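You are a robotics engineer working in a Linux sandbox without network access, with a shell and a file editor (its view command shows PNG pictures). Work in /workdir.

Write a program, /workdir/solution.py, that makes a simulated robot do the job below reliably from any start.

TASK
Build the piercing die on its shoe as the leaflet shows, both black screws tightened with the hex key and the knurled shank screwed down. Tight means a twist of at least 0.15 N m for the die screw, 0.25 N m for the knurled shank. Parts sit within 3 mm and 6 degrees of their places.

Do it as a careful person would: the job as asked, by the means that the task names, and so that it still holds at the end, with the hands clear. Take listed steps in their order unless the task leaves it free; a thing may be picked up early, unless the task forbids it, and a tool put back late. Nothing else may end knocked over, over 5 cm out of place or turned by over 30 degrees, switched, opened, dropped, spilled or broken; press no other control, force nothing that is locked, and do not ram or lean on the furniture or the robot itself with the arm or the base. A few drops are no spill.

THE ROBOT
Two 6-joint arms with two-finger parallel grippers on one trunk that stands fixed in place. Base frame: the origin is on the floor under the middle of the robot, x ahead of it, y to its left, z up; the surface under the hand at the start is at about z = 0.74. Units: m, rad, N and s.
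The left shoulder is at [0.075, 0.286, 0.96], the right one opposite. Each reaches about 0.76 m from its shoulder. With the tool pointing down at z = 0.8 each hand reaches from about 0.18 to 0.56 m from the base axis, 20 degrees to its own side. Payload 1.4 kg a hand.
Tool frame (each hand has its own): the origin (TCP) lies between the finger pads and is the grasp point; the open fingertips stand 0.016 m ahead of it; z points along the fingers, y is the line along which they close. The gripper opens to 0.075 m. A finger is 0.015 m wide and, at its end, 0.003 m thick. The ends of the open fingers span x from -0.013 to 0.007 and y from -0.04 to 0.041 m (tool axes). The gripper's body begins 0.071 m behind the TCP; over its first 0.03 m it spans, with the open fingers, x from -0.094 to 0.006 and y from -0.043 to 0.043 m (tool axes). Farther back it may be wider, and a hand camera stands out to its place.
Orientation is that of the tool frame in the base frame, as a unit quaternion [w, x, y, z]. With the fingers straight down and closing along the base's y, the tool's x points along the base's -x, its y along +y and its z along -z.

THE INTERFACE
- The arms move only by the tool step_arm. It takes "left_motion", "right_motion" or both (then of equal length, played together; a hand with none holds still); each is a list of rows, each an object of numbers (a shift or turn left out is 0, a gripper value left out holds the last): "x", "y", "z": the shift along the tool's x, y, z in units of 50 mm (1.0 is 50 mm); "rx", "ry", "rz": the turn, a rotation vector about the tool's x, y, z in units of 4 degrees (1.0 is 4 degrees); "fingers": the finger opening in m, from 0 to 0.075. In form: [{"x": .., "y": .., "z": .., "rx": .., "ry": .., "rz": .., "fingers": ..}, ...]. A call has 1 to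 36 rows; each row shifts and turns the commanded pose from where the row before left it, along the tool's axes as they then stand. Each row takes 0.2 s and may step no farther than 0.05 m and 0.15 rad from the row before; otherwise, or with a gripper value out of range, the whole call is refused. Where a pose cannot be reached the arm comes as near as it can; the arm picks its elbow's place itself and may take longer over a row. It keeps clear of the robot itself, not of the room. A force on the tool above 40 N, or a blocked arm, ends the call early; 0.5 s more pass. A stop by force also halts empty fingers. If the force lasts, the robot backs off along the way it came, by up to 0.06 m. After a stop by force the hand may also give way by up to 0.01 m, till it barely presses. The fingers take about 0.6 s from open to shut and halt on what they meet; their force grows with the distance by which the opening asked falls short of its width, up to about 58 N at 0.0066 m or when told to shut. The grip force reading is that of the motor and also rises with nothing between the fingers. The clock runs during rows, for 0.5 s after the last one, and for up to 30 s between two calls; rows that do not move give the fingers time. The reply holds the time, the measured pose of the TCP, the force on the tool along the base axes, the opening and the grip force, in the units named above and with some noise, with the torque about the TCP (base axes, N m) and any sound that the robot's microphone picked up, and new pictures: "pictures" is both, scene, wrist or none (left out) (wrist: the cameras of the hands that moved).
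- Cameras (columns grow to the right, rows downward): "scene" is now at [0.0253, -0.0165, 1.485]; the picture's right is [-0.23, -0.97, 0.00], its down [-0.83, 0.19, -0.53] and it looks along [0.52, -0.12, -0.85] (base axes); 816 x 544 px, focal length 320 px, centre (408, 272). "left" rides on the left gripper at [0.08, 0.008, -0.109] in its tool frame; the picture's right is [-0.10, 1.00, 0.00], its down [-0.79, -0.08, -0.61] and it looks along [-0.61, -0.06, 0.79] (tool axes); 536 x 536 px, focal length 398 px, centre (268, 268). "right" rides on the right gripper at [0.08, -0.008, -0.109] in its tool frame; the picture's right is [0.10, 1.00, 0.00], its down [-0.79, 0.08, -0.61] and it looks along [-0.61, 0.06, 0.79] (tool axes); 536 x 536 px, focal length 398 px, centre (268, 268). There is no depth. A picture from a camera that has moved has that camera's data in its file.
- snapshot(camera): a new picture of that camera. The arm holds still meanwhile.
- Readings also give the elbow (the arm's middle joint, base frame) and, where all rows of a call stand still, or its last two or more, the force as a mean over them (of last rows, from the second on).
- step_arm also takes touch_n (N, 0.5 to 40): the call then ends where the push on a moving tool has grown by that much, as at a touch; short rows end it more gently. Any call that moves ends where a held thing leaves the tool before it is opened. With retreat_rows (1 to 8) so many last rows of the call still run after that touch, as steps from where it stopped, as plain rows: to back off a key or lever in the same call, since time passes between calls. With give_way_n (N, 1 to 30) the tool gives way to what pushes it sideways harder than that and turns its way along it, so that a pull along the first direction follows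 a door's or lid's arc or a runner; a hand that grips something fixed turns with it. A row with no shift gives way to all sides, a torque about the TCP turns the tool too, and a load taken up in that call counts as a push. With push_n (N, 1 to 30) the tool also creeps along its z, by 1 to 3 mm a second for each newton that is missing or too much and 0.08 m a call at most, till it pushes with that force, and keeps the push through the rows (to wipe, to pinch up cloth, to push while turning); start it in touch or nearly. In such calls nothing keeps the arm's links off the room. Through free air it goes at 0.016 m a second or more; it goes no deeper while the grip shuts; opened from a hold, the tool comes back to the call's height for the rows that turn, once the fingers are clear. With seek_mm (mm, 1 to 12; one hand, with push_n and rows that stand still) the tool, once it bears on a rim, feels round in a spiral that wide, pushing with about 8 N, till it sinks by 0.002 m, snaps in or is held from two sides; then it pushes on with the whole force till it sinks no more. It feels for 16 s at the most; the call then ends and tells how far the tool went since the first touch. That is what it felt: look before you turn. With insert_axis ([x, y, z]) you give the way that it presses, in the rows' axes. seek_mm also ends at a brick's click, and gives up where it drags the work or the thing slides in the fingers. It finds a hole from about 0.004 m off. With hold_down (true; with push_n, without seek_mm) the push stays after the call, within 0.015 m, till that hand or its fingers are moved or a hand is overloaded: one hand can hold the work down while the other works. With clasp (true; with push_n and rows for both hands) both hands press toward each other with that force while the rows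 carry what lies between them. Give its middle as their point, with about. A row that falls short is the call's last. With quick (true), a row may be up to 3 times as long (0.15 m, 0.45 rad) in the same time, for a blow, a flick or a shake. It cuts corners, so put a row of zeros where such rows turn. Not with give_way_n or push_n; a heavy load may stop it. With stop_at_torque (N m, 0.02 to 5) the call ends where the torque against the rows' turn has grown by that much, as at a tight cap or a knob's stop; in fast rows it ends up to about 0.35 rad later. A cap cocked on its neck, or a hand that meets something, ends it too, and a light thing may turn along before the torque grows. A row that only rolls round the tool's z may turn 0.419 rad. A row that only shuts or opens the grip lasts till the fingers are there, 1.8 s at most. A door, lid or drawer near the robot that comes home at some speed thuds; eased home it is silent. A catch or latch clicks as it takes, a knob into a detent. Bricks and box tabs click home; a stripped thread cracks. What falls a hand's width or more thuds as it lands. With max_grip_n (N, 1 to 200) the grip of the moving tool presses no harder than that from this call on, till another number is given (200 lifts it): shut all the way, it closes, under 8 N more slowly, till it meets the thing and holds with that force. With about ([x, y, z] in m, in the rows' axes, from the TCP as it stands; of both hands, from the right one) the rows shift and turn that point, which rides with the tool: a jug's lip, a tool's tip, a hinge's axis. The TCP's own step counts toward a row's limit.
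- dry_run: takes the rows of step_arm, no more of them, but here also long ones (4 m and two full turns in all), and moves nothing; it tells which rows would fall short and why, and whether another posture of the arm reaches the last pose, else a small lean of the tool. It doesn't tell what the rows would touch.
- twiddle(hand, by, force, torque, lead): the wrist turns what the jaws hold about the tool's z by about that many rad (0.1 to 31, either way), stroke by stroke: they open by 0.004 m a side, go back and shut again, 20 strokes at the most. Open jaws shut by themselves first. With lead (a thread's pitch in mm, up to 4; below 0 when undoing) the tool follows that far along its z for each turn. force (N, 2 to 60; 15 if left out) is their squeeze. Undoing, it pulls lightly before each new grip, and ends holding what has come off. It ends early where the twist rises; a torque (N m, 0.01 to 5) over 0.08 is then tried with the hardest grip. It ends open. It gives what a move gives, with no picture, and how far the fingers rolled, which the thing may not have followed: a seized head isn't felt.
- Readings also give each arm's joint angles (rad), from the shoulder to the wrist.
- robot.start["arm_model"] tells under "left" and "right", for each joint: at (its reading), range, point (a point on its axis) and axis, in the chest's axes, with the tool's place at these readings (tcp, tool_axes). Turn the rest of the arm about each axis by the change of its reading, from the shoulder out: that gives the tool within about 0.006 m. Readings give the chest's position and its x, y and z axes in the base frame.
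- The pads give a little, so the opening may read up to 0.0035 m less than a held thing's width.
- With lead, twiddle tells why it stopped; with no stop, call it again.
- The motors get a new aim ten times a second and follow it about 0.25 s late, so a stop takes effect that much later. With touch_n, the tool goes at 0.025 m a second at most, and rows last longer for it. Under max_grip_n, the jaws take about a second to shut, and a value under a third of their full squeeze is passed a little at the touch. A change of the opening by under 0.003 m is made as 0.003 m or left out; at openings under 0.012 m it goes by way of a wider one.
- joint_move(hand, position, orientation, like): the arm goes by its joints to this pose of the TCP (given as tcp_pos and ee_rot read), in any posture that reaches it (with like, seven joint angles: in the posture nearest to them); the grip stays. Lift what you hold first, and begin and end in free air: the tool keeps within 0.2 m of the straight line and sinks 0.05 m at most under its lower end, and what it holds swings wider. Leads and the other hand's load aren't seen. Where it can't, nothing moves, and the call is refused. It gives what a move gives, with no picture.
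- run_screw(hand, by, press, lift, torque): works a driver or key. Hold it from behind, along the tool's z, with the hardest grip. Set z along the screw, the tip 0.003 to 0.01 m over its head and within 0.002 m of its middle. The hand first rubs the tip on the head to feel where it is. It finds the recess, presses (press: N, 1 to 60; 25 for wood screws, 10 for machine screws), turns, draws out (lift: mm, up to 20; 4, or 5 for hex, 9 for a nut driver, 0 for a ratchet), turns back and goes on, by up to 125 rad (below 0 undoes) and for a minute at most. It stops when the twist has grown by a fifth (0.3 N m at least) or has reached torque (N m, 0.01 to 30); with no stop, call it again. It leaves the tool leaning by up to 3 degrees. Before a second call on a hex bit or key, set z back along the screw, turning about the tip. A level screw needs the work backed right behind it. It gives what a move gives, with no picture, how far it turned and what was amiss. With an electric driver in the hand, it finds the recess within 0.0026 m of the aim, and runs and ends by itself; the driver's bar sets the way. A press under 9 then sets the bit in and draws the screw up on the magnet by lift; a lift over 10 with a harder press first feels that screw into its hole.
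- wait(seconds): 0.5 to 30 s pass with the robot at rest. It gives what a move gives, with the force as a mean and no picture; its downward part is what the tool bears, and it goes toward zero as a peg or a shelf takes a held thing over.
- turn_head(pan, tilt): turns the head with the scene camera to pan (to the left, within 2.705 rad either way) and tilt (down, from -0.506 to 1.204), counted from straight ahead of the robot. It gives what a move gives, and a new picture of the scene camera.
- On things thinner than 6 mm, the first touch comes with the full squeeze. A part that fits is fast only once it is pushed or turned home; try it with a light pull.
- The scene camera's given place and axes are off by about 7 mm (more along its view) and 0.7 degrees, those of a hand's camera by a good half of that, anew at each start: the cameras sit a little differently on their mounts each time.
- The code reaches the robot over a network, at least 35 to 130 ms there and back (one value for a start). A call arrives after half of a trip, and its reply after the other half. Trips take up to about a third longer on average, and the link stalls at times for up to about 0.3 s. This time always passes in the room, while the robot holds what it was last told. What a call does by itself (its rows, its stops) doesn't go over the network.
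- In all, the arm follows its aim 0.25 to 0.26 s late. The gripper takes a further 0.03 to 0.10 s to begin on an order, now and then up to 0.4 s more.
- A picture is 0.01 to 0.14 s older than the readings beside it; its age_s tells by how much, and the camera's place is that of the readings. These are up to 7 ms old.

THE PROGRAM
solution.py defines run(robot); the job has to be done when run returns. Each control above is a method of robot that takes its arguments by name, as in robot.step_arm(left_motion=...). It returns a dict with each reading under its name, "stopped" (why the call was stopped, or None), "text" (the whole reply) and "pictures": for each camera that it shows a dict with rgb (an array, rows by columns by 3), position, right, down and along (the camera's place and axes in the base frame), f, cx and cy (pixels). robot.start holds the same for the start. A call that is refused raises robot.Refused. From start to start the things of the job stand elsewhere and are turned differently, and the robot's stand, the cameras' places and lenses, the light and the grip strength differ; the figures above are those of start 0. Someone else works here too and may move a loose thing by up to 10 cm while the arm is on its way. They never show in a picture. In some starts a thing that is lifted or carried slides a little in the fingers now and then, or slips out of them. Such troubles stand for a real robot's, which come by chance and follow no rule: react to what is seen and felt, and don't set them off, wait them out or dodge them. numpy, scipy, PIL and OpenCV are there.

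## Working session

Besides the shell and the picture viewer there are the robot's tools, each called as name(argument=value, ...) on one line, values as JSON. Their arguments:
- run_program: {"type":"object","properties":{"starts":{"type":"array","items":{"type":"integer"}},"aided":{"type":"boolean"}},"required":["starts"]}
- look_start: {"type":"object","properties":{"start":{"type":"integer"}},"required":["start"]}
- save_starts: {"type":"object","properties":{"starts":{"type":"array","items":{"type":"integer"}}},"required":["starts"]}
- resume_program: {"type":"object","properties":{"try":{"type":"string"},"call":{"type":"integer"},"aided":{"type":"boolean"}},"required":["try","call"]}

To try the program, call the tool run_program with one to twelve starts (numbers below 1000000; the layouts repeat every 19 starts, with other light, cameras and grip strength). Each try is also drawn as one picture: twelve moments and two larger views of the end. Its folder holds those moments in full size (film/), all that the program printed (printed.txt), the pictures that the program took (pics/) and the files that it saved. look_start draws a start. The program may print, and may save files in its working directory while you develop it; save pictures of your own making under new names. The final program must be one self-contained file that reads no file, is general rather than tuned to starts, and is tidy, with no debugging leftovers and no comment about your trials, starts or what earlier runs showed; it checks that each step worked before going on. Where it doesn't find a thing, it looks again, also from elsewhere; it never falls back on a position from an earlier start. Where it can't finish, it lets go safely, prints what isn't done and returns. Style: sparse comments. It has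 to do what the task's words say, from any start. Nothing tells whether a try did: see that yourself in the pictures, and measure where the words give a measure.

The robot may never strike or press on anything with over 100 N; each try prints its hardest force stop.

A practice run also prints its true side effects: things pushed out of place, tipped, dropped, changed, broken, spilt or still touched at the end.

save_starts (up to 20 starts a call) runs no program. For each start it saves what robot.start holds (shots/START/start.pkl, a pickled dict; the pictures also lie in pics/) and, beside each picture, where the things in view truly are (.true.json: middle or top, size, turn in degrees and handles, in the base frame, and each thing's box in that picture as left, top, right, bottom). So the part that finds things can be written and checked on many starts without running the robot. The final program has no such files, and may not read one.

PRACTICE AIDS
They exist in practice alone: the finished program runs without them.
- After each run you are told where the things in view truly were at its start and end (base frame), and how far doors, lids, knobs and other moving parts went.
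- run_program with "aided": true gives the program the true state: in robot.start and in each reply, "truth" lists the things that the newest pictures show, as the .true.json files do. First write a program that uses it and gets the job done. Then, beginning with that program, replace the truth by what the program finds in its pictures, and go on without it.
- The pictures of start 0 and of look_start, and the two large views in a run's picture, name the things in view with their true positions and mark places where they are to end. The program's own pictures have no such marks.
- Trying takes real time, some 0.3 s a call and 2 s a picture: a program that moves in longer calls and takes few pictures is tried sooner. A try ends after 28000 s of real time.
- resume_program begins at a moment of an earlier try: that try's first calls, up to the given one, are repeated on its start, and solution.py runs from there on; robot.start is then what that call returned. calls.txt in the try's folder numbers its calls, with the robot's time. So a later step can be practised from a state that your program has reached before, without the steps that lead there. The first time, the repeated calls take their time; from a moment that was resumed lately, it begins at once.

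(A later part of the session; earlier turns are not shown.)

```bash
cd /workdir && cat src/m8_hands.py
```

```text
# ---------------------------------------------------------------- watching one hand with the other

class Watcher(Planner):
    """Measures a part against its hosts with both hand cameras."""

    def vantages(self, arm, points, swept):
        """Poses of the other hand, clear of this one's poses, that give some points a second line of sight."""
        observer = self.partner(arm)
        neighbour = np.vstack([arm.skeleton(T) for T in swept])
        obstacles, screen = Obstacles(self.others()), Obstacles([*self.others(), whole_hand(arm)])
        everything = Obstacles([*self.others(), *(Thing(self.held.kind, T @ self.grip) for T in swept if self.held)])
        clutter = Obstacles([t for t in self.others() if not t.firm])
        cloud, middle, poses = self.cloud(observer, 75), points.mean(0), []
        for _ in range(3000):
            T = self.aim(observer, middle, *self.random.uniform((190, -100, 5, -25), (600, 100, 60, 25)), row=150)
            if (observer.margin(T) > 0.05 and not screen.hidden(points, (T @ observer.eye)[:3, 3]).any()
                    and self.gap(cloud, T, everything) > 20 and apart(observer.skeleton(T), neighbour) > 45):
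                poses.append(T)
                if len(poses) == 100:
                    break
        own = arm.pose @ arm.eye
        rays = np.array([own, *(T @ observer.eye for T in poses)])[:, :3, 3] - middle
        sights = unit(rays) / norm(rays, axis=1)[:, None] * np.sqrt(np.clip(4 * unit(rays)[:, 2:], 0.1, 1))
        sights *= [[1 - 0.9 * clutter.hidden(ring(*middle, 14, 8)[0], middle + ray).mean()] for ray in rays]
        worth = abs(np.cross(sights[:, None], sights)[..., 2])
        local = apply(inverse(own), points)
        sees = (abs(local[:, :2] / local[:, 2:]) < 0.6).all() and not obstacles.hidden(points, own[:3, 3]).any()
        worth[0] *= 2 * (sees and unit(rays[0])[2] > 0.27)
        worth[:, 0] = 0
        while worth.max() > 0:
            pair = [i for i in np.unravel_index(worth.argmax(), worth.shape) if i]
            route = [observer.pose] + [poses[i - 1] for i in pair]
            barred = [i for i, A, B in zip(pair, route, route[1:]) if not self.path(observer, A, B, 75, 0)]
            if not barred:
                note('  vantages', len(poses), [(round(norm(rays[i])), round(np.degrees(np.arctan2(*rays[i, 1::-1]))), round(np.degrees(np.arcsin(unit(rays[i])[2])))) for i in pair], 'barred', (worth.sum(1) + worth.sum(0) == 0).sum())  #dbg
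                return route[1:]
            worth[barred[0]] = worth[:, barred[0]] = 0
        note('  NO vantages')  #dbg
        return []

    def observe(self, arm, vantages, seat):
        """Views of both hands, set right by a seat's hosts. The vantages are visited back and forth."""
        observer, hand = self.partner(arm), whole_hand(arm)
        views = [self.look(arm)]
        for T in vantages:
            if norm(observer.pose[:3, 3] - T[:3, 3]) < 10 or self.approach(observer, T):
                views.append(self.look(observer))
                views[-1].screens = [hand]
        vantages.reverse()
        if self.held:
            self.held.pose = arm.pose @ self.grip
        return self.by_hosts(views, seat)

    def by_hosts(self, views, seat):
        group = Group(seat.hosts, seat.entry)
        for view in views:
            fit = Fit([view], group, group.pose, loose(2, 0.005), self.things, (7, 4, 2, 2))
            if fit.share < 0.7 and fit.count > 20:
                wide = wide_fit([view], group, group.pose, loose(3.5, 0.005), self.things, self.random)
                note('   widehost', fit.share, wide.share, (wide.pose - fit.pose)[:3, 3])  #dbg
                fit = wide if wide.share > fit.share + 0.05 else fit
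            view.play = (2 if view is views[0] else 3.5) * np.eye(3)
            if fit.share > 0.45 and fit.count > 20:
                view.pose = group.pose @ inverse(fit.pose) @ view.pose
                view.play = np.linalg.cholesky(fit.covariance[:3, :3] + 0.1 * np.eye(3))
            elif fit.count > 20: shot(self, view, 'nohost', *seat.hosts)  #dbg
            note('   host', view.arm.name, fit.share, fit.count, untwist(inverse(group.pose) @ fit.pose) * [1, 1, 1, 57, 57, 57], norm(view.play, axis=1))  #dbg
        return views

    def fit_in_hand(self, views, tool, grip, doubt=1.0):
        slip = adjoint(inverse(grip) @ shift(z=8)) @ np.diag([1.5, 0.5, 1.5, 0.006, 0.025, 0.006])
        return wide_fit(views, self.held, tool @ grip, doubt * slip, self.others(), self.random)

    def track(self, views):
        """Sets right how the held thing sits in the fingers, and where the hand is. The first view is its own.

        Returns the share of its outline that was found.
        """
        arm, thing = self.holder, self.held
        tool = views[0].pose @ inverse(arm.eye)
        fit = self.fit_in_hand(views, tool, self.grip, self.doubt)
        for sunk in (0, 5, 10) if fit.share < 0.78 else ():
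            slid = self.fit_in_hand(views, shift(z=-sunk) @ tool, self.grip, 1 if sunk else 2.5)
            if slid.share > fit.share + 0.1 and slid.share * slid.count > 1.15 * fit.share * fit.count + 8:
                note('  SLID', sunk, fit.share, fit.count, slid.share, slid.count, (slid.pose - fit.pose)[:3, 3])  #dbg
                fit = slid
        before = arm.pose @ self.grip  #dbg
        if fit.share > 0.4:
            self.grip, self.doubt = inverse(tool) @ fit.poses[0], 0.6
            arm.astray = arm.astray + fit.pose[:3, 3] - (arm.pose @ self.grip)[:3, 3]
        thing.pose = arm.pose @ self.grip
        note('   track', len(views), fit.share, fit.count, fit.pose[:3, 3] - before[:3, 3], 'slip', fit.moved * [1.5, .5, 1.5, .34, 1.43, .34], 'arm', arm.astray, np.sqrt(fit.covariance.diagonal()[:3]) if fit.share else '')  #dbg
        for view, T in zip(views, fit.poses): shot(self, view, 'track', Thing(thing.kind, T))  #dbg
        return fit.share


# ---------------------------------------------------------------- handling parts

# Where a part is tried when it lands on the rim of its hole.
PECKS = [(r * np.cos(a), r * np.sin(a)) for r, count in ((0, 2), (1.8, 6), (3.6, 10))
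         for a in np.arange(count) * 2 * np.pi / count + r]


class Handler(Watcher):
    """Picks parts up and sets them down."""

    def descend(self, arm, goal, point, offsets, tolerance=5.0):
        """Steps down through offsets from a pose, steering a point of the tool back over its place.

        Returns the pose that has to be asked for to get there.
        """
        trim = np.zeros(3)
        for _ in range(3):
            for offset in offsets:
                stopped = self.slide(arm, shift(*trim + offset) @ goal, 10)
                miss = apply(goal, point) + offset - apply(arm.pose, point)
                if stopped or miss[2] < -5.5 and arm.force[2] > 6:
                    note('   blocked', miss, offset, arm.force)  #dbg
                    raise Trouble(f'the {arm.name} hand lands on something')
                trim += 0.7 * np.clip(miss, -4, 4)
            note('   miss', miss)  #dbg
            if norm(miss[:2]) < tolerance:
                break
        if norm(miss) > 10:
            raise Trouble(f'the {arm.name} hand does not get to its place')
        return shift(*trim) @ goal

    def way_down(self, thing, stance, goal):
        """Offsets for the way down to a grip; they give way to what leaves a finger little room."""
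        cloud, across = self.cloud(stance.arm, stance.opening), unit(goal[:3, 1] * (1, 1, 0))
        points, walls, part = apply(goal, cloud[:, :3]), Obstacles(self.others(thing)), Obstacles([thing])

        def room(offset):
            return min(4.5, (walls.distance(points + offset, 60) - cloud[:, 3]).min(), part.distance(points + offset).min() + 1.5)

        steps = np.outer((min(norm(stance.away), 20), 10, 4, 0), unit(stance.away))
        offsets = [max((step + y * across for y in (0, -1, 1, -2, 2, -3, 3, -4, 4)), key=room) for step in steps]
        if min(map(room, offsets)) < -2.5:
            raise Trouble(f'the {thing.kind} lies too close to something')
        return [offsets[0] - steps[0] + stance.away, *offsets]

    def press_down(self, arm, goal, point, step=6.0):
        """Lowers the tool to a pose, or till it bears on something. Returns how far a point of it is short."""
        level, free = apply(goal, point)[2], min(arm.force[2], 3)
        height = short = apply(arm.pose, point)[2] - level
        while True:
            height = max(min(short - step, height - 2), -1)
            stopped = self.follow(arm, [shift(z=height) @ goal], 3)
            short = apply(arm.pose, point)[2] - level
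            if stopped or height == -1 or short - height > step * (0.7 if arm.force[2] > free + 4 else 1.6):
                note('   down', short, height, apply(arm.pose, point)[:2] - apply(goal, point)[:2], 'F', arm.force, free)  #dbg
                return short

    def spot(self, thing, view):
        """Finds a part anew near where it was."""
        others = self.others(thing)
        evidence = [Evidence(view, self.bench, [t for t in self.fixed() if t is not thing])]
        guess = Guess(thing.kind, thing.pose, evidence, others).search(8, rad(16)).or_reversed()
        if guess.quality < 0.8:
            rival = Guess(thing.kind, thing.pose, evidence, others).search(24, rad(40))
            guess = rival if rival.quality > max(guess.quality + 0.3, 0.7) else guess
        pose = guess.thing.pose
        fit = Fit([view], thing, pose, sliding(thing, pose, 1.5, 0.05, 0.5), others, (4, 3, 2, 2))
        if guess.quality < 0.5:
            rival = wide_fit([view], thing, thing.pose, sliding(thing, thing.pose, 2, 0.05, 0.5), others, self.random)
            fit = max(fit, rival, key=lambda fit: fit.share)
        note('  spot', thing.kind, 'q', guess.quality, guess.cover, 'share', fit.share, fit.count, guess.thing.middle - thing.middle, fit.moved if fit.share else '')  #dbg
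        shot(self, view, 'spot', Thing(thing.kind, fit.pose if fit.share > 0.4 else pose))  #dbg
        if guess.quality < 0.25 and fit.share <= 0.4:
            raise Lost(thing, 'is not where it was')
        thing.pose = fit.pose if fit.share > 0.4 else pose

    def sight(self, thing, view):
        """Sets a hand right by its view of a part whose place is known. Returns whether that was seen."""
        others, view.play = self.others(thing), 2 * np.eye(3)
        lean = 0.02 * (thing.kind == 'key') * np.eye(6)[:, 3:5]
        fit = wide_fit([view], thing, thing.pose, np.c_[sliding(thing, thing.pose, 0.5, 0.03), lean], others, self.random)
        note('  sight', thing.kind, fit.share, fit.count, fit.pose[:3, 3] - fit.poses[0][:3, 3])  #dbg
        shot(self, view, 'spot', Thing(thing.kind, fit.poses[0]))  #dbg
        if fit.share > 0.4:
            view.arm.astray = view.arm.astray + thing.pose[:3, 3] - fit.poses[0][:3, 3]
        return fit.share > 0.3

    def look_down(self, arm, thing, near):
        """A steep view of a part, from a place near a pose."""
        obstacles, screen, cloud = Obstacles(self.others()), Obstacles(self.others(thing)), self.cloud(arm, 75)
        points, best = apply(thing.pose, thing.shape.skin[::5]), (np.inf, None)
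        for _ in range(600):
            T = self.aim(arm, thing.middle, *self.random.uniform((190, -70, -10, -15), (400, 70, 45, 15)))
            eye = (T @ arm.eye)[:3, 3]
            cost = (norm(eye - thing.middle) / 60 + 20 * max(0.75 - unit(eye - thing.middle)[2], 0)
                    + norm(untwist(inverse(near) @ T)[3:]))
            if cost < best[0] and arm.margin(T) > 0.05 and self.gap(cloud, T, obstacles) > 20:
                best = min(best, (cost + 8 * screen.hidden(points, eye).mean(), T), key=lambda choice: choice[0])
        if best[1] is not None:
            self.approach(arm, best[1])
        return self.look(arm)

    def pick(self, thing, stance):
        arm, hold = stance.arm, stance.hold
        variant, hover = inverse(thing.pose) @ stance.part, shift(*stance.away) @ stance.tool
        eye, pinch = (hover @ arm.eye)[:3, 3], apply(stance.tool, hold.pinch)
        around = pinch + np.vstack([np.eye(3)[:2], -np.eye(3)[:2]]) * 10
        poor = unit(eye - pinch)[2] < 0.5 or Obstacles(self.others(thing)).hidden(around, eye).sum() > 1
        stowed = thing.kind == 'key' and stance.seat.hosts
        self.use(arm)
        if poor and not stowed:
            self.spot(thing, self.look_down(arm, thing, hover))
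        clouds = {w: self.cloud(arm, w) for w in np.minimum(stance.opening + np.array((10, 20)), 75)}
        roomy = [w for w, cloud in clouds.items()
                 if min(self.gap(cloud, hover, Obstacles(self.others())), self.berth(arm, cloud, hover)) > 5]
        self.travel(arm, hover, max(roomy, default=stance.opening))
        (self.sight if poor or stowed else self.spot)(thing, self.look(arm))
        thing.pose = thing.pose @ variant
        stance.astray = (arm.astray + (stance.part - thing.pose)[:3, 3]).clip(-4, 4)
        goal = thing.pose @ hold.askew(stance.skew)
        if norm(goal[:3, :3] - stance.tool[:3, :3]) > 0.7 or norm((goal - stance.tool)[:3, 3]) > 13 or arm.margin(goal) < -0.03:
            raise Trouble(f'the {thing.kind} lies otherwise than it seemed')
        start, *offsets = self.way_down(thing, stance, goal)
        if np.any(np.array(offsets)[:, :2]): note('  aside', norm(np.array(offsets)[:, :2], axis=1))  #dbg
        self.slide(arm, shift(*start) @ goal, fingers=stance.opening)
        self.descend(arm, goal, (0, 0, 10), offsets)
        self.stay(arm, 1, fingers=0)
        note('  grip', arm.width, hold.width, untwist(inverse(goal) @ arm.pose) * [1, 1, 1, 57, 57, 57])  #dbg
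        if not -3.6 < arm.width - hold.width < 1:
            self.let_go(arm, stance)
            raise Lost(thing, 'did not come between the fingers')
        slip = untwist(inverse(arm.pose) @ goal) * (1, 0, 1, 0, 1, 0)
        self.holder, self.held, self.clamp = arm, thing, arm.width
        self.grip, self.doubt = twist(slip) @ inverse(hold.pose), 1.0
        self.slide(arm, shift(z=max(stance.rise, 35)) @ goal, 8)
        if stance.skew:
            view = self.look(arm)
            grips = [twist(slip) @ inverse(hold.askew(angle)) for angle in np.linspace(0, stance.skew, 4)]
            shares = [self.fit_in_hand([view], arm.pose, grip).share for grip in grips]
            note('  skew', stance.skew, np.array(shares))  #dbg
            if max(shares) > shares[0] + 0.1:
                self.grip = grips[np.argmax(shares)]
                raise Trouble(f'the {thing.kind} sits askew in the fingers')

    def let_go(self, arm, stance):
        if self.held:
            self.send(arm, [shift(z=1) @ arm.reading])
            self.held.pose = arm.pose @ self.grip
        self.holder = self.held = None
        self.stay(arm, 1, fingers=stance.opening)
        self.slide(arm, shift(*rot_z(stance.turn)[:3, :3] @ stance.away) @ arm.pose)

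    def insert(self, stance):
        """Puts the held part into or onto its hosts. Returns the vantages from which that was watched."""
        arm, seat = stance.arm, stance.seat
        hover = shift(z=stance.rise) @ stance.part @ inverse(self.grip)
        self.travel(arm, hover)
        arm.astray, jams = stance.astray, 0
        vantages = self.vantages(arm, seat.entry + np.outer((4, 12), UP), [hover, stance.tool])
        for attempt, (x, y) in enumerate(PECKS):
            if self.track(self.observe(arm, vantages, seat)) < 0.33 and attempt > 2:
                break
            foot, goal = self.grip[:3, 3], shift(x, y) @ stance.part @ inverse(self.grip)
            goal = self.descend(arm, goal, foot, np.outer(seat.depth + np.array((9, 5, 2.5)), UP), 1.2)
            short = self.push_in(stance, goal, vantages)
            jams += short < seat.depth
            if short < 6 or jams == 3:
                return vantages
            note('  PECK', x, y, short)  #dbg
            self.slide(arm, shift(z=seat.depth + 10) @ goal)
        raise Trouble(f'the {self.held.kind} does not go in')

    def push_in(self, stance, goal, vantages):
        """Lowers the held part, and looks where the feel leaves a doubt. Returns how far it stuck short, or inf."""
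        arm, seat, kind = stance.arm, stance.seat, self.held.kind
        short = stance.drop + self.press_down(arm, shift(z=stance.drop) @ goal, self.grip[:3, 3])
        if short > seat.depth - 2:
            return np.inf
        if short < min(stance.drop + 3, seat.depth - 10) and kind not in ('shank', 'key'):
            return 0
        self.track(self.observe(arm, vantages, seat))
        foot = self.held.pose[:3, 3] - seat.entry
        note('  foot', foot)  #dbg
        if foot[2] > (-6 if kind == 'key' else -4) or norm(foot[:2]) > (1.8 if kind == 'shank' else 3 if foot[2] > -7 else 7):
            return np.inf
        short = foot[2] + seat.depth - stance.drop
        if short < 4 or kind == 'shank':
            return 0
        for i, (x, y) in enumerate(PECKS[1:8 if foot[2] < -12 else 2]):
            goal = shift(2 * x, 2 * y, stance.drop) @ stance.part @ inverse(self.grip)
            if i:
                self.slide(arm, shift(z=foot[2] + seat.depth - stance.drop + 6) @ goal, 4)
            if (short := self.press_down(arm, goal, self.grip[:3, 3], 7 if i else 9)) < 4.5:
                break
        return short

    def centre(self, stance, vantages):
        """Shifts the held part, which has play in its seat, till it rests in the middle."""
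        for _ in range(3):
            self.track(self.observe(stance.arm, vantages, stance.seat))
            note('  centre', (self.held.pose - stance.part)[:3, 3])  #dbg
            if norm((self.held.pose - stance.part)[:2, 3]) < 1.1:
                return
            self.land(stance, 0.8)

    def land(self, stance, tolerance=5.0):
        arm, foot = stance.arm, self.grip[:3, 3]
        goal = self.descend(arm, stance.part @ inverse(self.grip), foot, np.outer((9, 6, 4), UP), tolerance)
        self.press_down(arm, goal, foot)

    def set_down(self, stance):
        """Brings the held part to a seat and lets go."""
        thing, arm, seat = self.held, stance.arm, stance.seat
        self.use(arm)
        if seat.hosts:
            vantages = self.insert(stance)
            if thing.kind == 'plate':
                self.centre(stance, vantages)
        else:
            self.travel(arm, shift(z=stance.rise) @ stance.part @ inverse(self.grip))
            self.track([self.look(arm)])
            self.land(stance)
        if stance.turn:
            self.follow(arm, [about(seat.entry, a) @ arm.pose for a in np.linspace(0, stance.turn, 8)], 15)
        self.let_go(arm, stance)
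        thing.pose, thing.seat = seat.pose, seat
        if thing.kind == 'key' and seat.hosts:
            thing.pose = about(seat.entry, stance.turn) @ stance.part
            self.check_key(arm)
        elif seat.hosts:
            self.inspect(thing, self.observe(arm, vantages, seat))

    def check_key(self, arm):
        self.use(arm)
        if not self.sight(self.key, self.look_down(arm, self.key, arm.pose)):
            raise Lost(self.key, 'does not stand in its hole')

    def lay_down(self, rest):
        """Sets the held part on a free place, the same way up as in a pose in which it rested."""
        arm, thing, hold = self.holder, self.held, Hold(inverse(self.grip), (0, 0, 0), self.clamp, 0)
        rest = shift(*-rest[:2, 3], -apply(rest, thing.shape.vertices)[:, 2].min()) @ rest
        opening, obstacles = min(self.clamp + 15, 75), Obstacles(self.others())
        cloud = self.cloud(arm, opening)

        def ease(tool):
            margin = min(arm.margin(tool), arm.margin(shift(z=40) @ tool), 0.3)
            if margin < 0:
                return margin
            gap = (obstacles.distance(apply(tool, cloud[:, :3]), 80) - cloud[:, 3]).min()
            return min(margin, gap / 40, self.berth(arm, cloud, tool) / 60)

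        tool = max((flat(x, y, rad(yaw)) @ rest @ hold.pose for x, y in self.free_places(thing, 12) for yaw in range(0, 360, 15)), key=ease)
        note('  lay down', tool[:3, 3], ease(tool))  #dbg
        if ease(tool) < 0:
            raise Trouble(f'there is no place for the {thing.kind}')
        self.set_down(Stance(Seat(tool @ self.grip), arm, hold, tool, 40, 0, opening, 0))

    def inspect(self, thing, views):
        """Checks that a part that was let go sits in its seat. A bad verdict needs a second look."""
        seat, play = thing.seat, 0.5 if thing.shape.round else 2
        poses = [shift(z=z) @ seat.pose for z in (0, *np.arange(5, seat.depth + 3, 4))]
        for second in (False, True):
            if second:
                top = ring(*thing.pose[:2, 3], thing.pose[2, 3] + thing.shape.height + 2, 13, 6)[0]
                views = self.by_hosts(self.sweep(top, 3), seat) or views
            fits = [Fit(views, thing, T, sliding(thing, T, play, 0.02, 1.5), self.others(thing), (4, 3, 2, 2)) for T in poses]
            best = max(fits, key=lambda fit: fit.share + 0.12 * (fit is fits[0]))
            off = best.pose[:3, 3] - seat.pose[:3, 3]
            note('  inspect', thing.kind, best.share, best.count, off, np.degrees(wrap(yaw_of(best.pose) - yaw_of(seat.pose))), [round(float(f.share), 2) for f in fits][:6], self.near(Thing(thing.kind, seat.pose)))  #dbg
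            for view, T in zip(views, best.poses): shot(self, view, 'seat', Thing(thing.kind, T))  #dbg
            gone = best.share < 0.35 and fits[0].count > 30
            thing.pose = best.pose if not gone and (off[2] > 3.5 or not thing.shape.round) else seat.pose
            if not gone and off[2] < 3.5 and norm(off[:2]) < 3:
                return
            note('DOUBT')  #dbg
        if gone:
            raise Lost(thing, 'is not in its place')
        raise Trouble(f'the {thing.kind} does not sit right')
```

```bash
cd /workdir && cat src/m7_plan.py
```

```text
# ---------------------------------------------------------------- choosing grasps

# Which solids of a part the fingers may take, and how far under their tops.
GRIPPED = {'pin': {0: (7, 10, 14)}, 'button': {1: (3, 5), 0: (7, 10)}, 'screw': {1: (2.5, 4.5), 0: (11, 14)},
           'pillar': {0: (18, 35, 55)}, 'spring': {0: (10, 18)}, 'bush': {1: (3, 5), 0: (8, 11)},
           'punch': {1: (4, 6), 0: (15,)}, 'shank': {2: (10, 18), 1: (5,)}, 'block': {0: (6, 8)}, 'plate': {0: (8, 10)},
           'key': {0: (25, 40)}}
PINCHES = ((4, 14), (3, 13), (1.5, 11), (0, 8), (-3, 3))
KEY_PINCH, KEY_TURNS = (-7, 0, -1), (0, -6, 6, -12, 12, -17, 17, -22, 22)


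def on_pads(points):
    x, z = points[:, 0], points[:, 2]
    return (x < 6) & (z < 15) & (z > -12) & (x > np.interp(-z, -FINGER[:, 0], FINGER[:, 1]) + 1)


class Hold:
    """A way to hold a part: the tool's pose in the part's frame, and the width between the fingers."""

    def __init__(self, pose, pinch, width, cost):
        self.pose, self.pinch, self.width, self.cost = pose, pinch, width, cost

    def askew(self, angle):
        """The tool's pose for a grip in which the jaws swing the part round by an angle."""
        point = apply(self.pose, self.pinch)
        return shift(*point) @ rot_x(angle) @ shift(*-point) @ self.pose


HANDLE_HOLDS = [Hold(shift(z=108) @ pointing(0, rad(tilt)) @ shift(*np.negative(KEY_PINCH)), KEY_PINCH, 18, (tilt / 30) ** 2)
                for tilt in range(-16, 73, 8)]


@cache
def holds(kind):
    shape, found = SHAPES[kind], HANDLE_HOLDS * (kind == 'key')
    itself = Obstacles([Thing(kind, np.eye(4))])
    finger, hand = hand_cloud(0)
    for index, depths in GRIPPED[kind].items():
        solid = shape.solids[index]
        middle, half = solid.pose[2, 3], solid.half
        ways = [(np.pi / 2, 2 * half[0], 8)] if kind == 'key' else [(0, 2 * half[1], 0), (np.pi / 2, 2 * half[0], 2)][:1 + (kind == 'block')]
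        span = np.arange(0.25 - half[2], half[2], 0.5)
        face = np.array(list(product([0] if solid.round else (-6, -3, 0, 3, 6), [0], middle + span)))
        tilts = [t for t in (*range(-160, 161, 8), 52, 60) if solid.round or abs(t) < 65]
        for (turn, width, extra), tilt, depth, (x, z) in product(ways, tilts, depths, PINCHES):
            T = rot_z(turn) @ shift(z=middle + half[2] - depth) @ pointing(0, rad(tilt)) @ shift(-x, 0, -z)
            contact = on_pads(apply(inverse(T), apply(rot_z(turn), face))).mean() * 2 * half[2]
            cloud = np.vstack([finger + (0, width / 2 + 3, 0, 0), hand])
            collar = itself.each(apply(T, finger[:, :3] + (0, width / 2, 0)))[itself.half[:, 0, 0] > half[0]]
            if contact > 4 and (collar > 2.5).all() and (itself.distance(apply(T, cloud[:, :3]), 70) - cloud[:, 3]).min() > 1:
                found.append(Hold(T, (x, 0, z), width, extra + 14 / min(contact, 20) + max(z - 11, 0) ** 2 / 6))
    if shape.round and shape.height < 66:
        for side, (x, z) in product((-1, 1), PINCHES[:4]):
            T = shift(z=shape.height / 2) @ rot_x(side * np.pi / 2) @ shift(-x, 0, -z)
            found.append(Hold(T, (x, 0, z), shape.height, 4 + z / 4))
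    return found


def variants(kind, pose, step):
    """The poses in which a part looks the same."""
    shape = SHAPES[kind]
    if not shape.round:
        turns = KEY_TURNS if kind == 'key' and pose[2, 2] > 0.9 else (0,)
        return [pose @ rot_z(rad(end + turn)) for end, turn in product((0, 180), turns)]
    if pose[2, 2] < -0.9 and kind in REVERSIBLE:
        pose = pose @ shift(z=shape.height) @ rot_x(np.pi)
    if abs(pose[2, 2]) > 0.9:
        return [pose @ rot_z(rad(a)) for a in range(0, 360, step)]
    ends = [pose] + [pose @ shift(z=shape.height) @ rot_x(np.pi)] * (kind in REVERSIBLE)
    return [T @ rot_z(np.arctan2(T[2, 1], T[2, 0]) + rad(a)) for T in ends for a in (*range(0, 360, 15), -7, 7, 173, 187)]


class Seat:
    """A pose for a part: on a flat top, or in or on hosts, which it meets at the height of their mouth."""

    def __init__(self, pose, hosts=(), mouth=None):
        self.pose, self.hosts, self.mouth = pose, hosts, mouth

    @property
    def depth(self):
        return self.mouth - self.pose[2, 3]

    @property
    def entry(self):
        return np.r_[self.pose[:2, 3], self.mouth]


class Stance:
    """Where a hand stands at a seat, how far it rises from there, how early it lets go and how wide it opens."""
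    astray, turn = np.zeros(3), 0.0

    def __init__(self, seat, arm, hold, tool, rise, drop, opening, cost, skew=0.0):
        self.seat, self.arm, self.hold, self.tool, self.skew = seat, arm, hold, tool, skew
        self.part = tool @ inverse(hold.askew(skew))
        self.rise, self.drop, self.opening, self.cost = rise, drop, opening, cost

    @property
    def away(self):
        """The empty hand's way out of the grip: up, or back where the key's handle is over the fingers."""
        overhung = self.hold.width < 7 and self.part[2, 2] > 0.9
        return -45 * unit(self.tool[:3, 2] * (1, 1, 0)) if overhung else self.rise * UP


class Site:
    """The ways in which the hands can come straight down on a part in a seat."""

    def __init__(self, body, thing, seat, drops=(0,), others=None, skews=(0,), step=15):
        self.body, self.seat, self.drops, self.known = body, seat, drops, {}
        pose = seat.pose
        self.holds, parts = holds(thing.kind), np.array(variants(thing.kind, pose, step))
        others = others or body.others(thing)
        self.firm = Obstacles([t for t in others if t.firm])
        self.loose = Obstacles([t for t in others if not t.firm])
        self.tools = tools = np.concatenate([parts @ np.array([h.askew(a) if a else h.pose for h in self.holds])[:, None]
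                                             for a in skews], 1)
        top = apply(pose, thing.shape.vertices)[:, 2].max()
        self.rises = np.maximum(top + 26 - tools[..., 2, 3], 20 if seat.mouth is None else seat.depth + 12)
        tilt, lean = np.arccos(-tools[..., 2, 2].clip(-1, 1)), abs(tools[..., 2, 1])
        usable = (tilt < 1.45) & (lean < 0.6)
        self.skews = np.repeat(skews, len(parts))
        awkward = 1.35 * tilt ** 2 + 8 * lean + 10 * abs(self.skews)
        if not thing.shape.round:
            awkward += np.tile((4 * parts[:, :3, 0] @ pose[:3, 1]) ** 2, len(skews))
        ends = np.array([tools[usable]] * 2)
        ends[1, :, 2, 3] += self.rises[usable]
        self.strain = {}
        for arm in body.arms:
            margin = np.zeros(usable.shape)
            margin[usable] = arm.margin(ends).min(0)
            self.strain[arm] = np.where(margin > 0.015, 0.12 / margin.clip(0.01, 0.6) + awkward, np.inf)

    def stance(self, arm, index):
        if (arm, index) not in self.known:
            self.known[arm, index] = self.search(arm, index)
        return self.known[arm, index]

    def search(self, arm, index):
        hold, strain, best = self.holds[index], self.strain[arm][index], None
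        for i in np.argsort(strain)[:np.isfinite(strain).sum()]:
            for drop, room in product(self.drops, (7, 3.5, 2)):
                cost = strain[i] + 10 / room ** 2 + drop / 6
                if best and best.cost < cost + 0.1:
                    continue
                opening, rise = min(hold.width + 2 * room, 75), self.rises[index, i]
                cost += self.crowding(arm, self.body.cloud(arm, opening, hold.width), shift(z=drop) @ self.tools[index, i], rise - drop)
                if cost < (best.cost if best else 50):
                    best = Stance(self.seat, arm, hold, self.tools[index, i], rise, drop, opening, cost, self.skews[i])
        return best

    def crowding(self, arm, cloud, T, rise):
        points, radii = apply(T, cloud[:, :3]), cloud[:, 3]
        if (points[:, 2] - radii).min() < -0.5:
            return np.inf
        firm, loose = min(6, 6 * ((points[:, 2] + 0.5) / (radii + 0.5)).min() - 5.5), 12
        for z in np.linspace(0, rise, 2 + int(rise / 22)):
            firm = min(firm, (self.firm.distance(points + z * UP, 60) - radii).min())
            if firm < -1.5:
                return np.inf
            loose = min(loose, (self.loose.distance(points + z * UP, 65) - radii).min())
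            if loose < 0.8:
                return np.inf
        berth = min(self.body.berth(arm, cloud, shift(z=z) @ T) for z in (0, rise))
        if berth < 0:
            return np.inf
        return 1.8 / max(firm, 0.5) + 3 * max(0.5 - firm, 0) + 12 / loose - 1.3 + 0.3 * max(14 - berth, 0)

    def best_cost(self):
        """The cost of the handiest stance."""
        best = transfer(self, self)
        return best[0] / 2 if best else np.inf


def transfer(source, target, bound=40.0):
    """The cheapest pair of stances that carries a part from one site to another, with its cost."""
    arms, best = list(source.strain), None
    least = np.array([source.strain[arm].min(1) + target.strain[arm].min(1) for arm in arms])
    least += [hold.cost + 0.5 for hold in source.holds]
    for side, index in zip(*np.unravel_index(np.argsort(least, None), least.shape)):
        if least[side, index] > bound:
            break
        if (a := source.stance(arms[side], index)) and (b := target.stance(arms[side], index)):
            if a.hold.cost + a.cost + b.cost < bound:
                bound = a.hold.cost + a.cost + b.cost
                best = (bound, a, b)
    return best


class Planner(Surveyor):
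    """Finds a way to bring a part to a site, with a stop between where one grasp cannot do it."""

    def free_places(self, thing, count, keep_out=()):
        """Clear places on the bench, spread out, the handiest first."""
        grid = np.mgrid[180:700:15, -800:800:15, 10:11].reshape(3, -1).T.astype(float)
        size = max(thing.shape.radius, thing.shape.height / 2)
        grid = grid[self.on_bench(grid, 35 + size)]
        obstacles = Obstacles([*self.others(thing), *keep_out])
        room = np.minimum(obstacles.distance(grid, 200), obstacles.distance(grid + 40 * UP, 200)) - size
        reach = np.array([norm(grid[:, :2] - arm.base[:2], axis=1) for arm in self.arms])
        cost = 900 / np.clip(room, 1, 70) + np.maximum(reach - 400, 0).sum(0) / 12 + np.maximum(300 - reach, 0).sum(0) / 4
        cost[room < 14] = np.inf
        places = []
        while len(places) < count and np.isfinite(cost.min()):
            places.append(grid[cost.argmin(), :2])
            cost[norm(grid[:, :2] - places[-1], axis=1) < 70] = np.inf
        return places

    def stops(self, thing, keep_out):
        """Sites where a part can be set down on its way, each with a price for the risk."""
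        kind, shape = thing.kind, thing.shape
        others = self.others(thing) + [Thing('die', self.shoe.pose)]
        if kind in ('shank', 'pillar', 'screw', 'key'):
            taken = Obstacles([t for t in self.things if not t.firm] + list(keep_out))
            foot = shape.solids[0]
            for (x, y, z, radius), yaw in product(self.rack.shape.holes, range(0, 1 if shape.round else 180, 30)):
                pose = self.rack.pose @ flat(x, y, rad(yaw), max(6, z - 2 * foot.half[2]))
                if foot.half[0] + 0.2 < radius < foot.half[0] + 2 and taken.distance(apply(pose, shape.skin)).min() > 8:
                    yield Site(self, thing, Seat(pose, [self.rack], z), (0, 4, 8), others), 1
        stands = thing.pose[2, 2] > 0.9 and (0 in RESTS[kind] or kind == 'key')
        for x, y in self.free_places(thing, 6, keep_out):
            for tilt in RESTS[kind]:
                if tilt == 0 or not stands and tilt < 180:
                    for yaw in range(0, 360 if tilt else 45 if shape.round else 180, 45):
                        seat = Seat(flat(x, y, rad(yaw)) @ resting(kind, tilt))
                        yield Site(self, thing, seat, others=others), 1.5 * (tilt > 0)

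    def seat_of(self, thing):
        if thing.seat:
            return Seat(thing.pose, thing.seat.hosts, thing.seat.mouth)
        for holder in (self.rack, self.stand):
            if Obstacles([holder]).distance(thing.pose[None, :3, 3])[0] < -2:
                return Seat(thing.pose, [holder], 25)
        return Seat(thing.pose)

    def source(self, thing, others=None):
        """The site of a part as it lies. Skewed grips are tried where square ones are awkward."""
        for limit, skew, step in ((7, 0, 15), (12, 1, 10), (0, 3, 6)):
            site = Site(self, thing, self.seat_of(thing), (0,), others, 0.2 * np.arange(-skew, skew + 1), step)
            if site.best_cost() < limit:
                break
        return site

    def in_the_way(self, thing):
        """The loose part, or else the key, that makes a part much harder to take, and the space that the hand needs."""
        cost = self.source(thing).best_cost()
        for fixed, gain in ((self.fixed(), 4), ([t for t in self.things if t.firm], 9)):
            free = self.source(thing, [t for t in fixed if t is not thing])
            if free.best_cost() < cost - gain:
                stance = transfer(free, free)[1]
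                cloud, hand = self.cloud(stance.arm, stance.opening), [shift(z=z) @ stance.tool for z in (0, stance.rise)]
                points, radii = np.vstack([apply(T, cloud[:, :3]) for T in hand]), np.tile(cloud[:, 3], 2)
                loose = [t for t in self.others(thing) if t not in fixed]
                blocker = min(loose, key=lambda t: (Obstacles([t]).distance(points, 99) - radii).min())
                return blocker, [Thing('hand', T) for T in hand]
        return None, ()

    def route(self, thing, target, direct=True, keep_out=()):
        """The cost of the best way and the stances of its first leg."""
        source = self.source(thing)
        best = direct and transfer(source, target) or (90.0, None, None)
        floor = source.best_cost() + target.best_cost() + 5
        for site, risk in self.stops(thing, keep_out) if best[0] > floor else ():
            spent = 3 + risk
            if first := transfer(source, site, min(best[0] - spent - 2.5, 40)):
                second = transfer(site, target, min(best[0] - spent - first[0], 40))
                if (total := spent + first[0] + (second[0] if second else 45)) < best[0]:
                    best = (total, *first[1:])
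        return best

    def cut_off(self, thing):
        """Whether the growing die would get between the hands and a part."""
        others, seat = [t for t in self.others(thing) if t.firm], self.seat_of(thing)
        return (Site(self, thing, seat, others=others + [Thing('die', self.shoe.pose)]).best_cost()
                > Site(self, thing, seat, others=others).best_cost() + 2.5)
```

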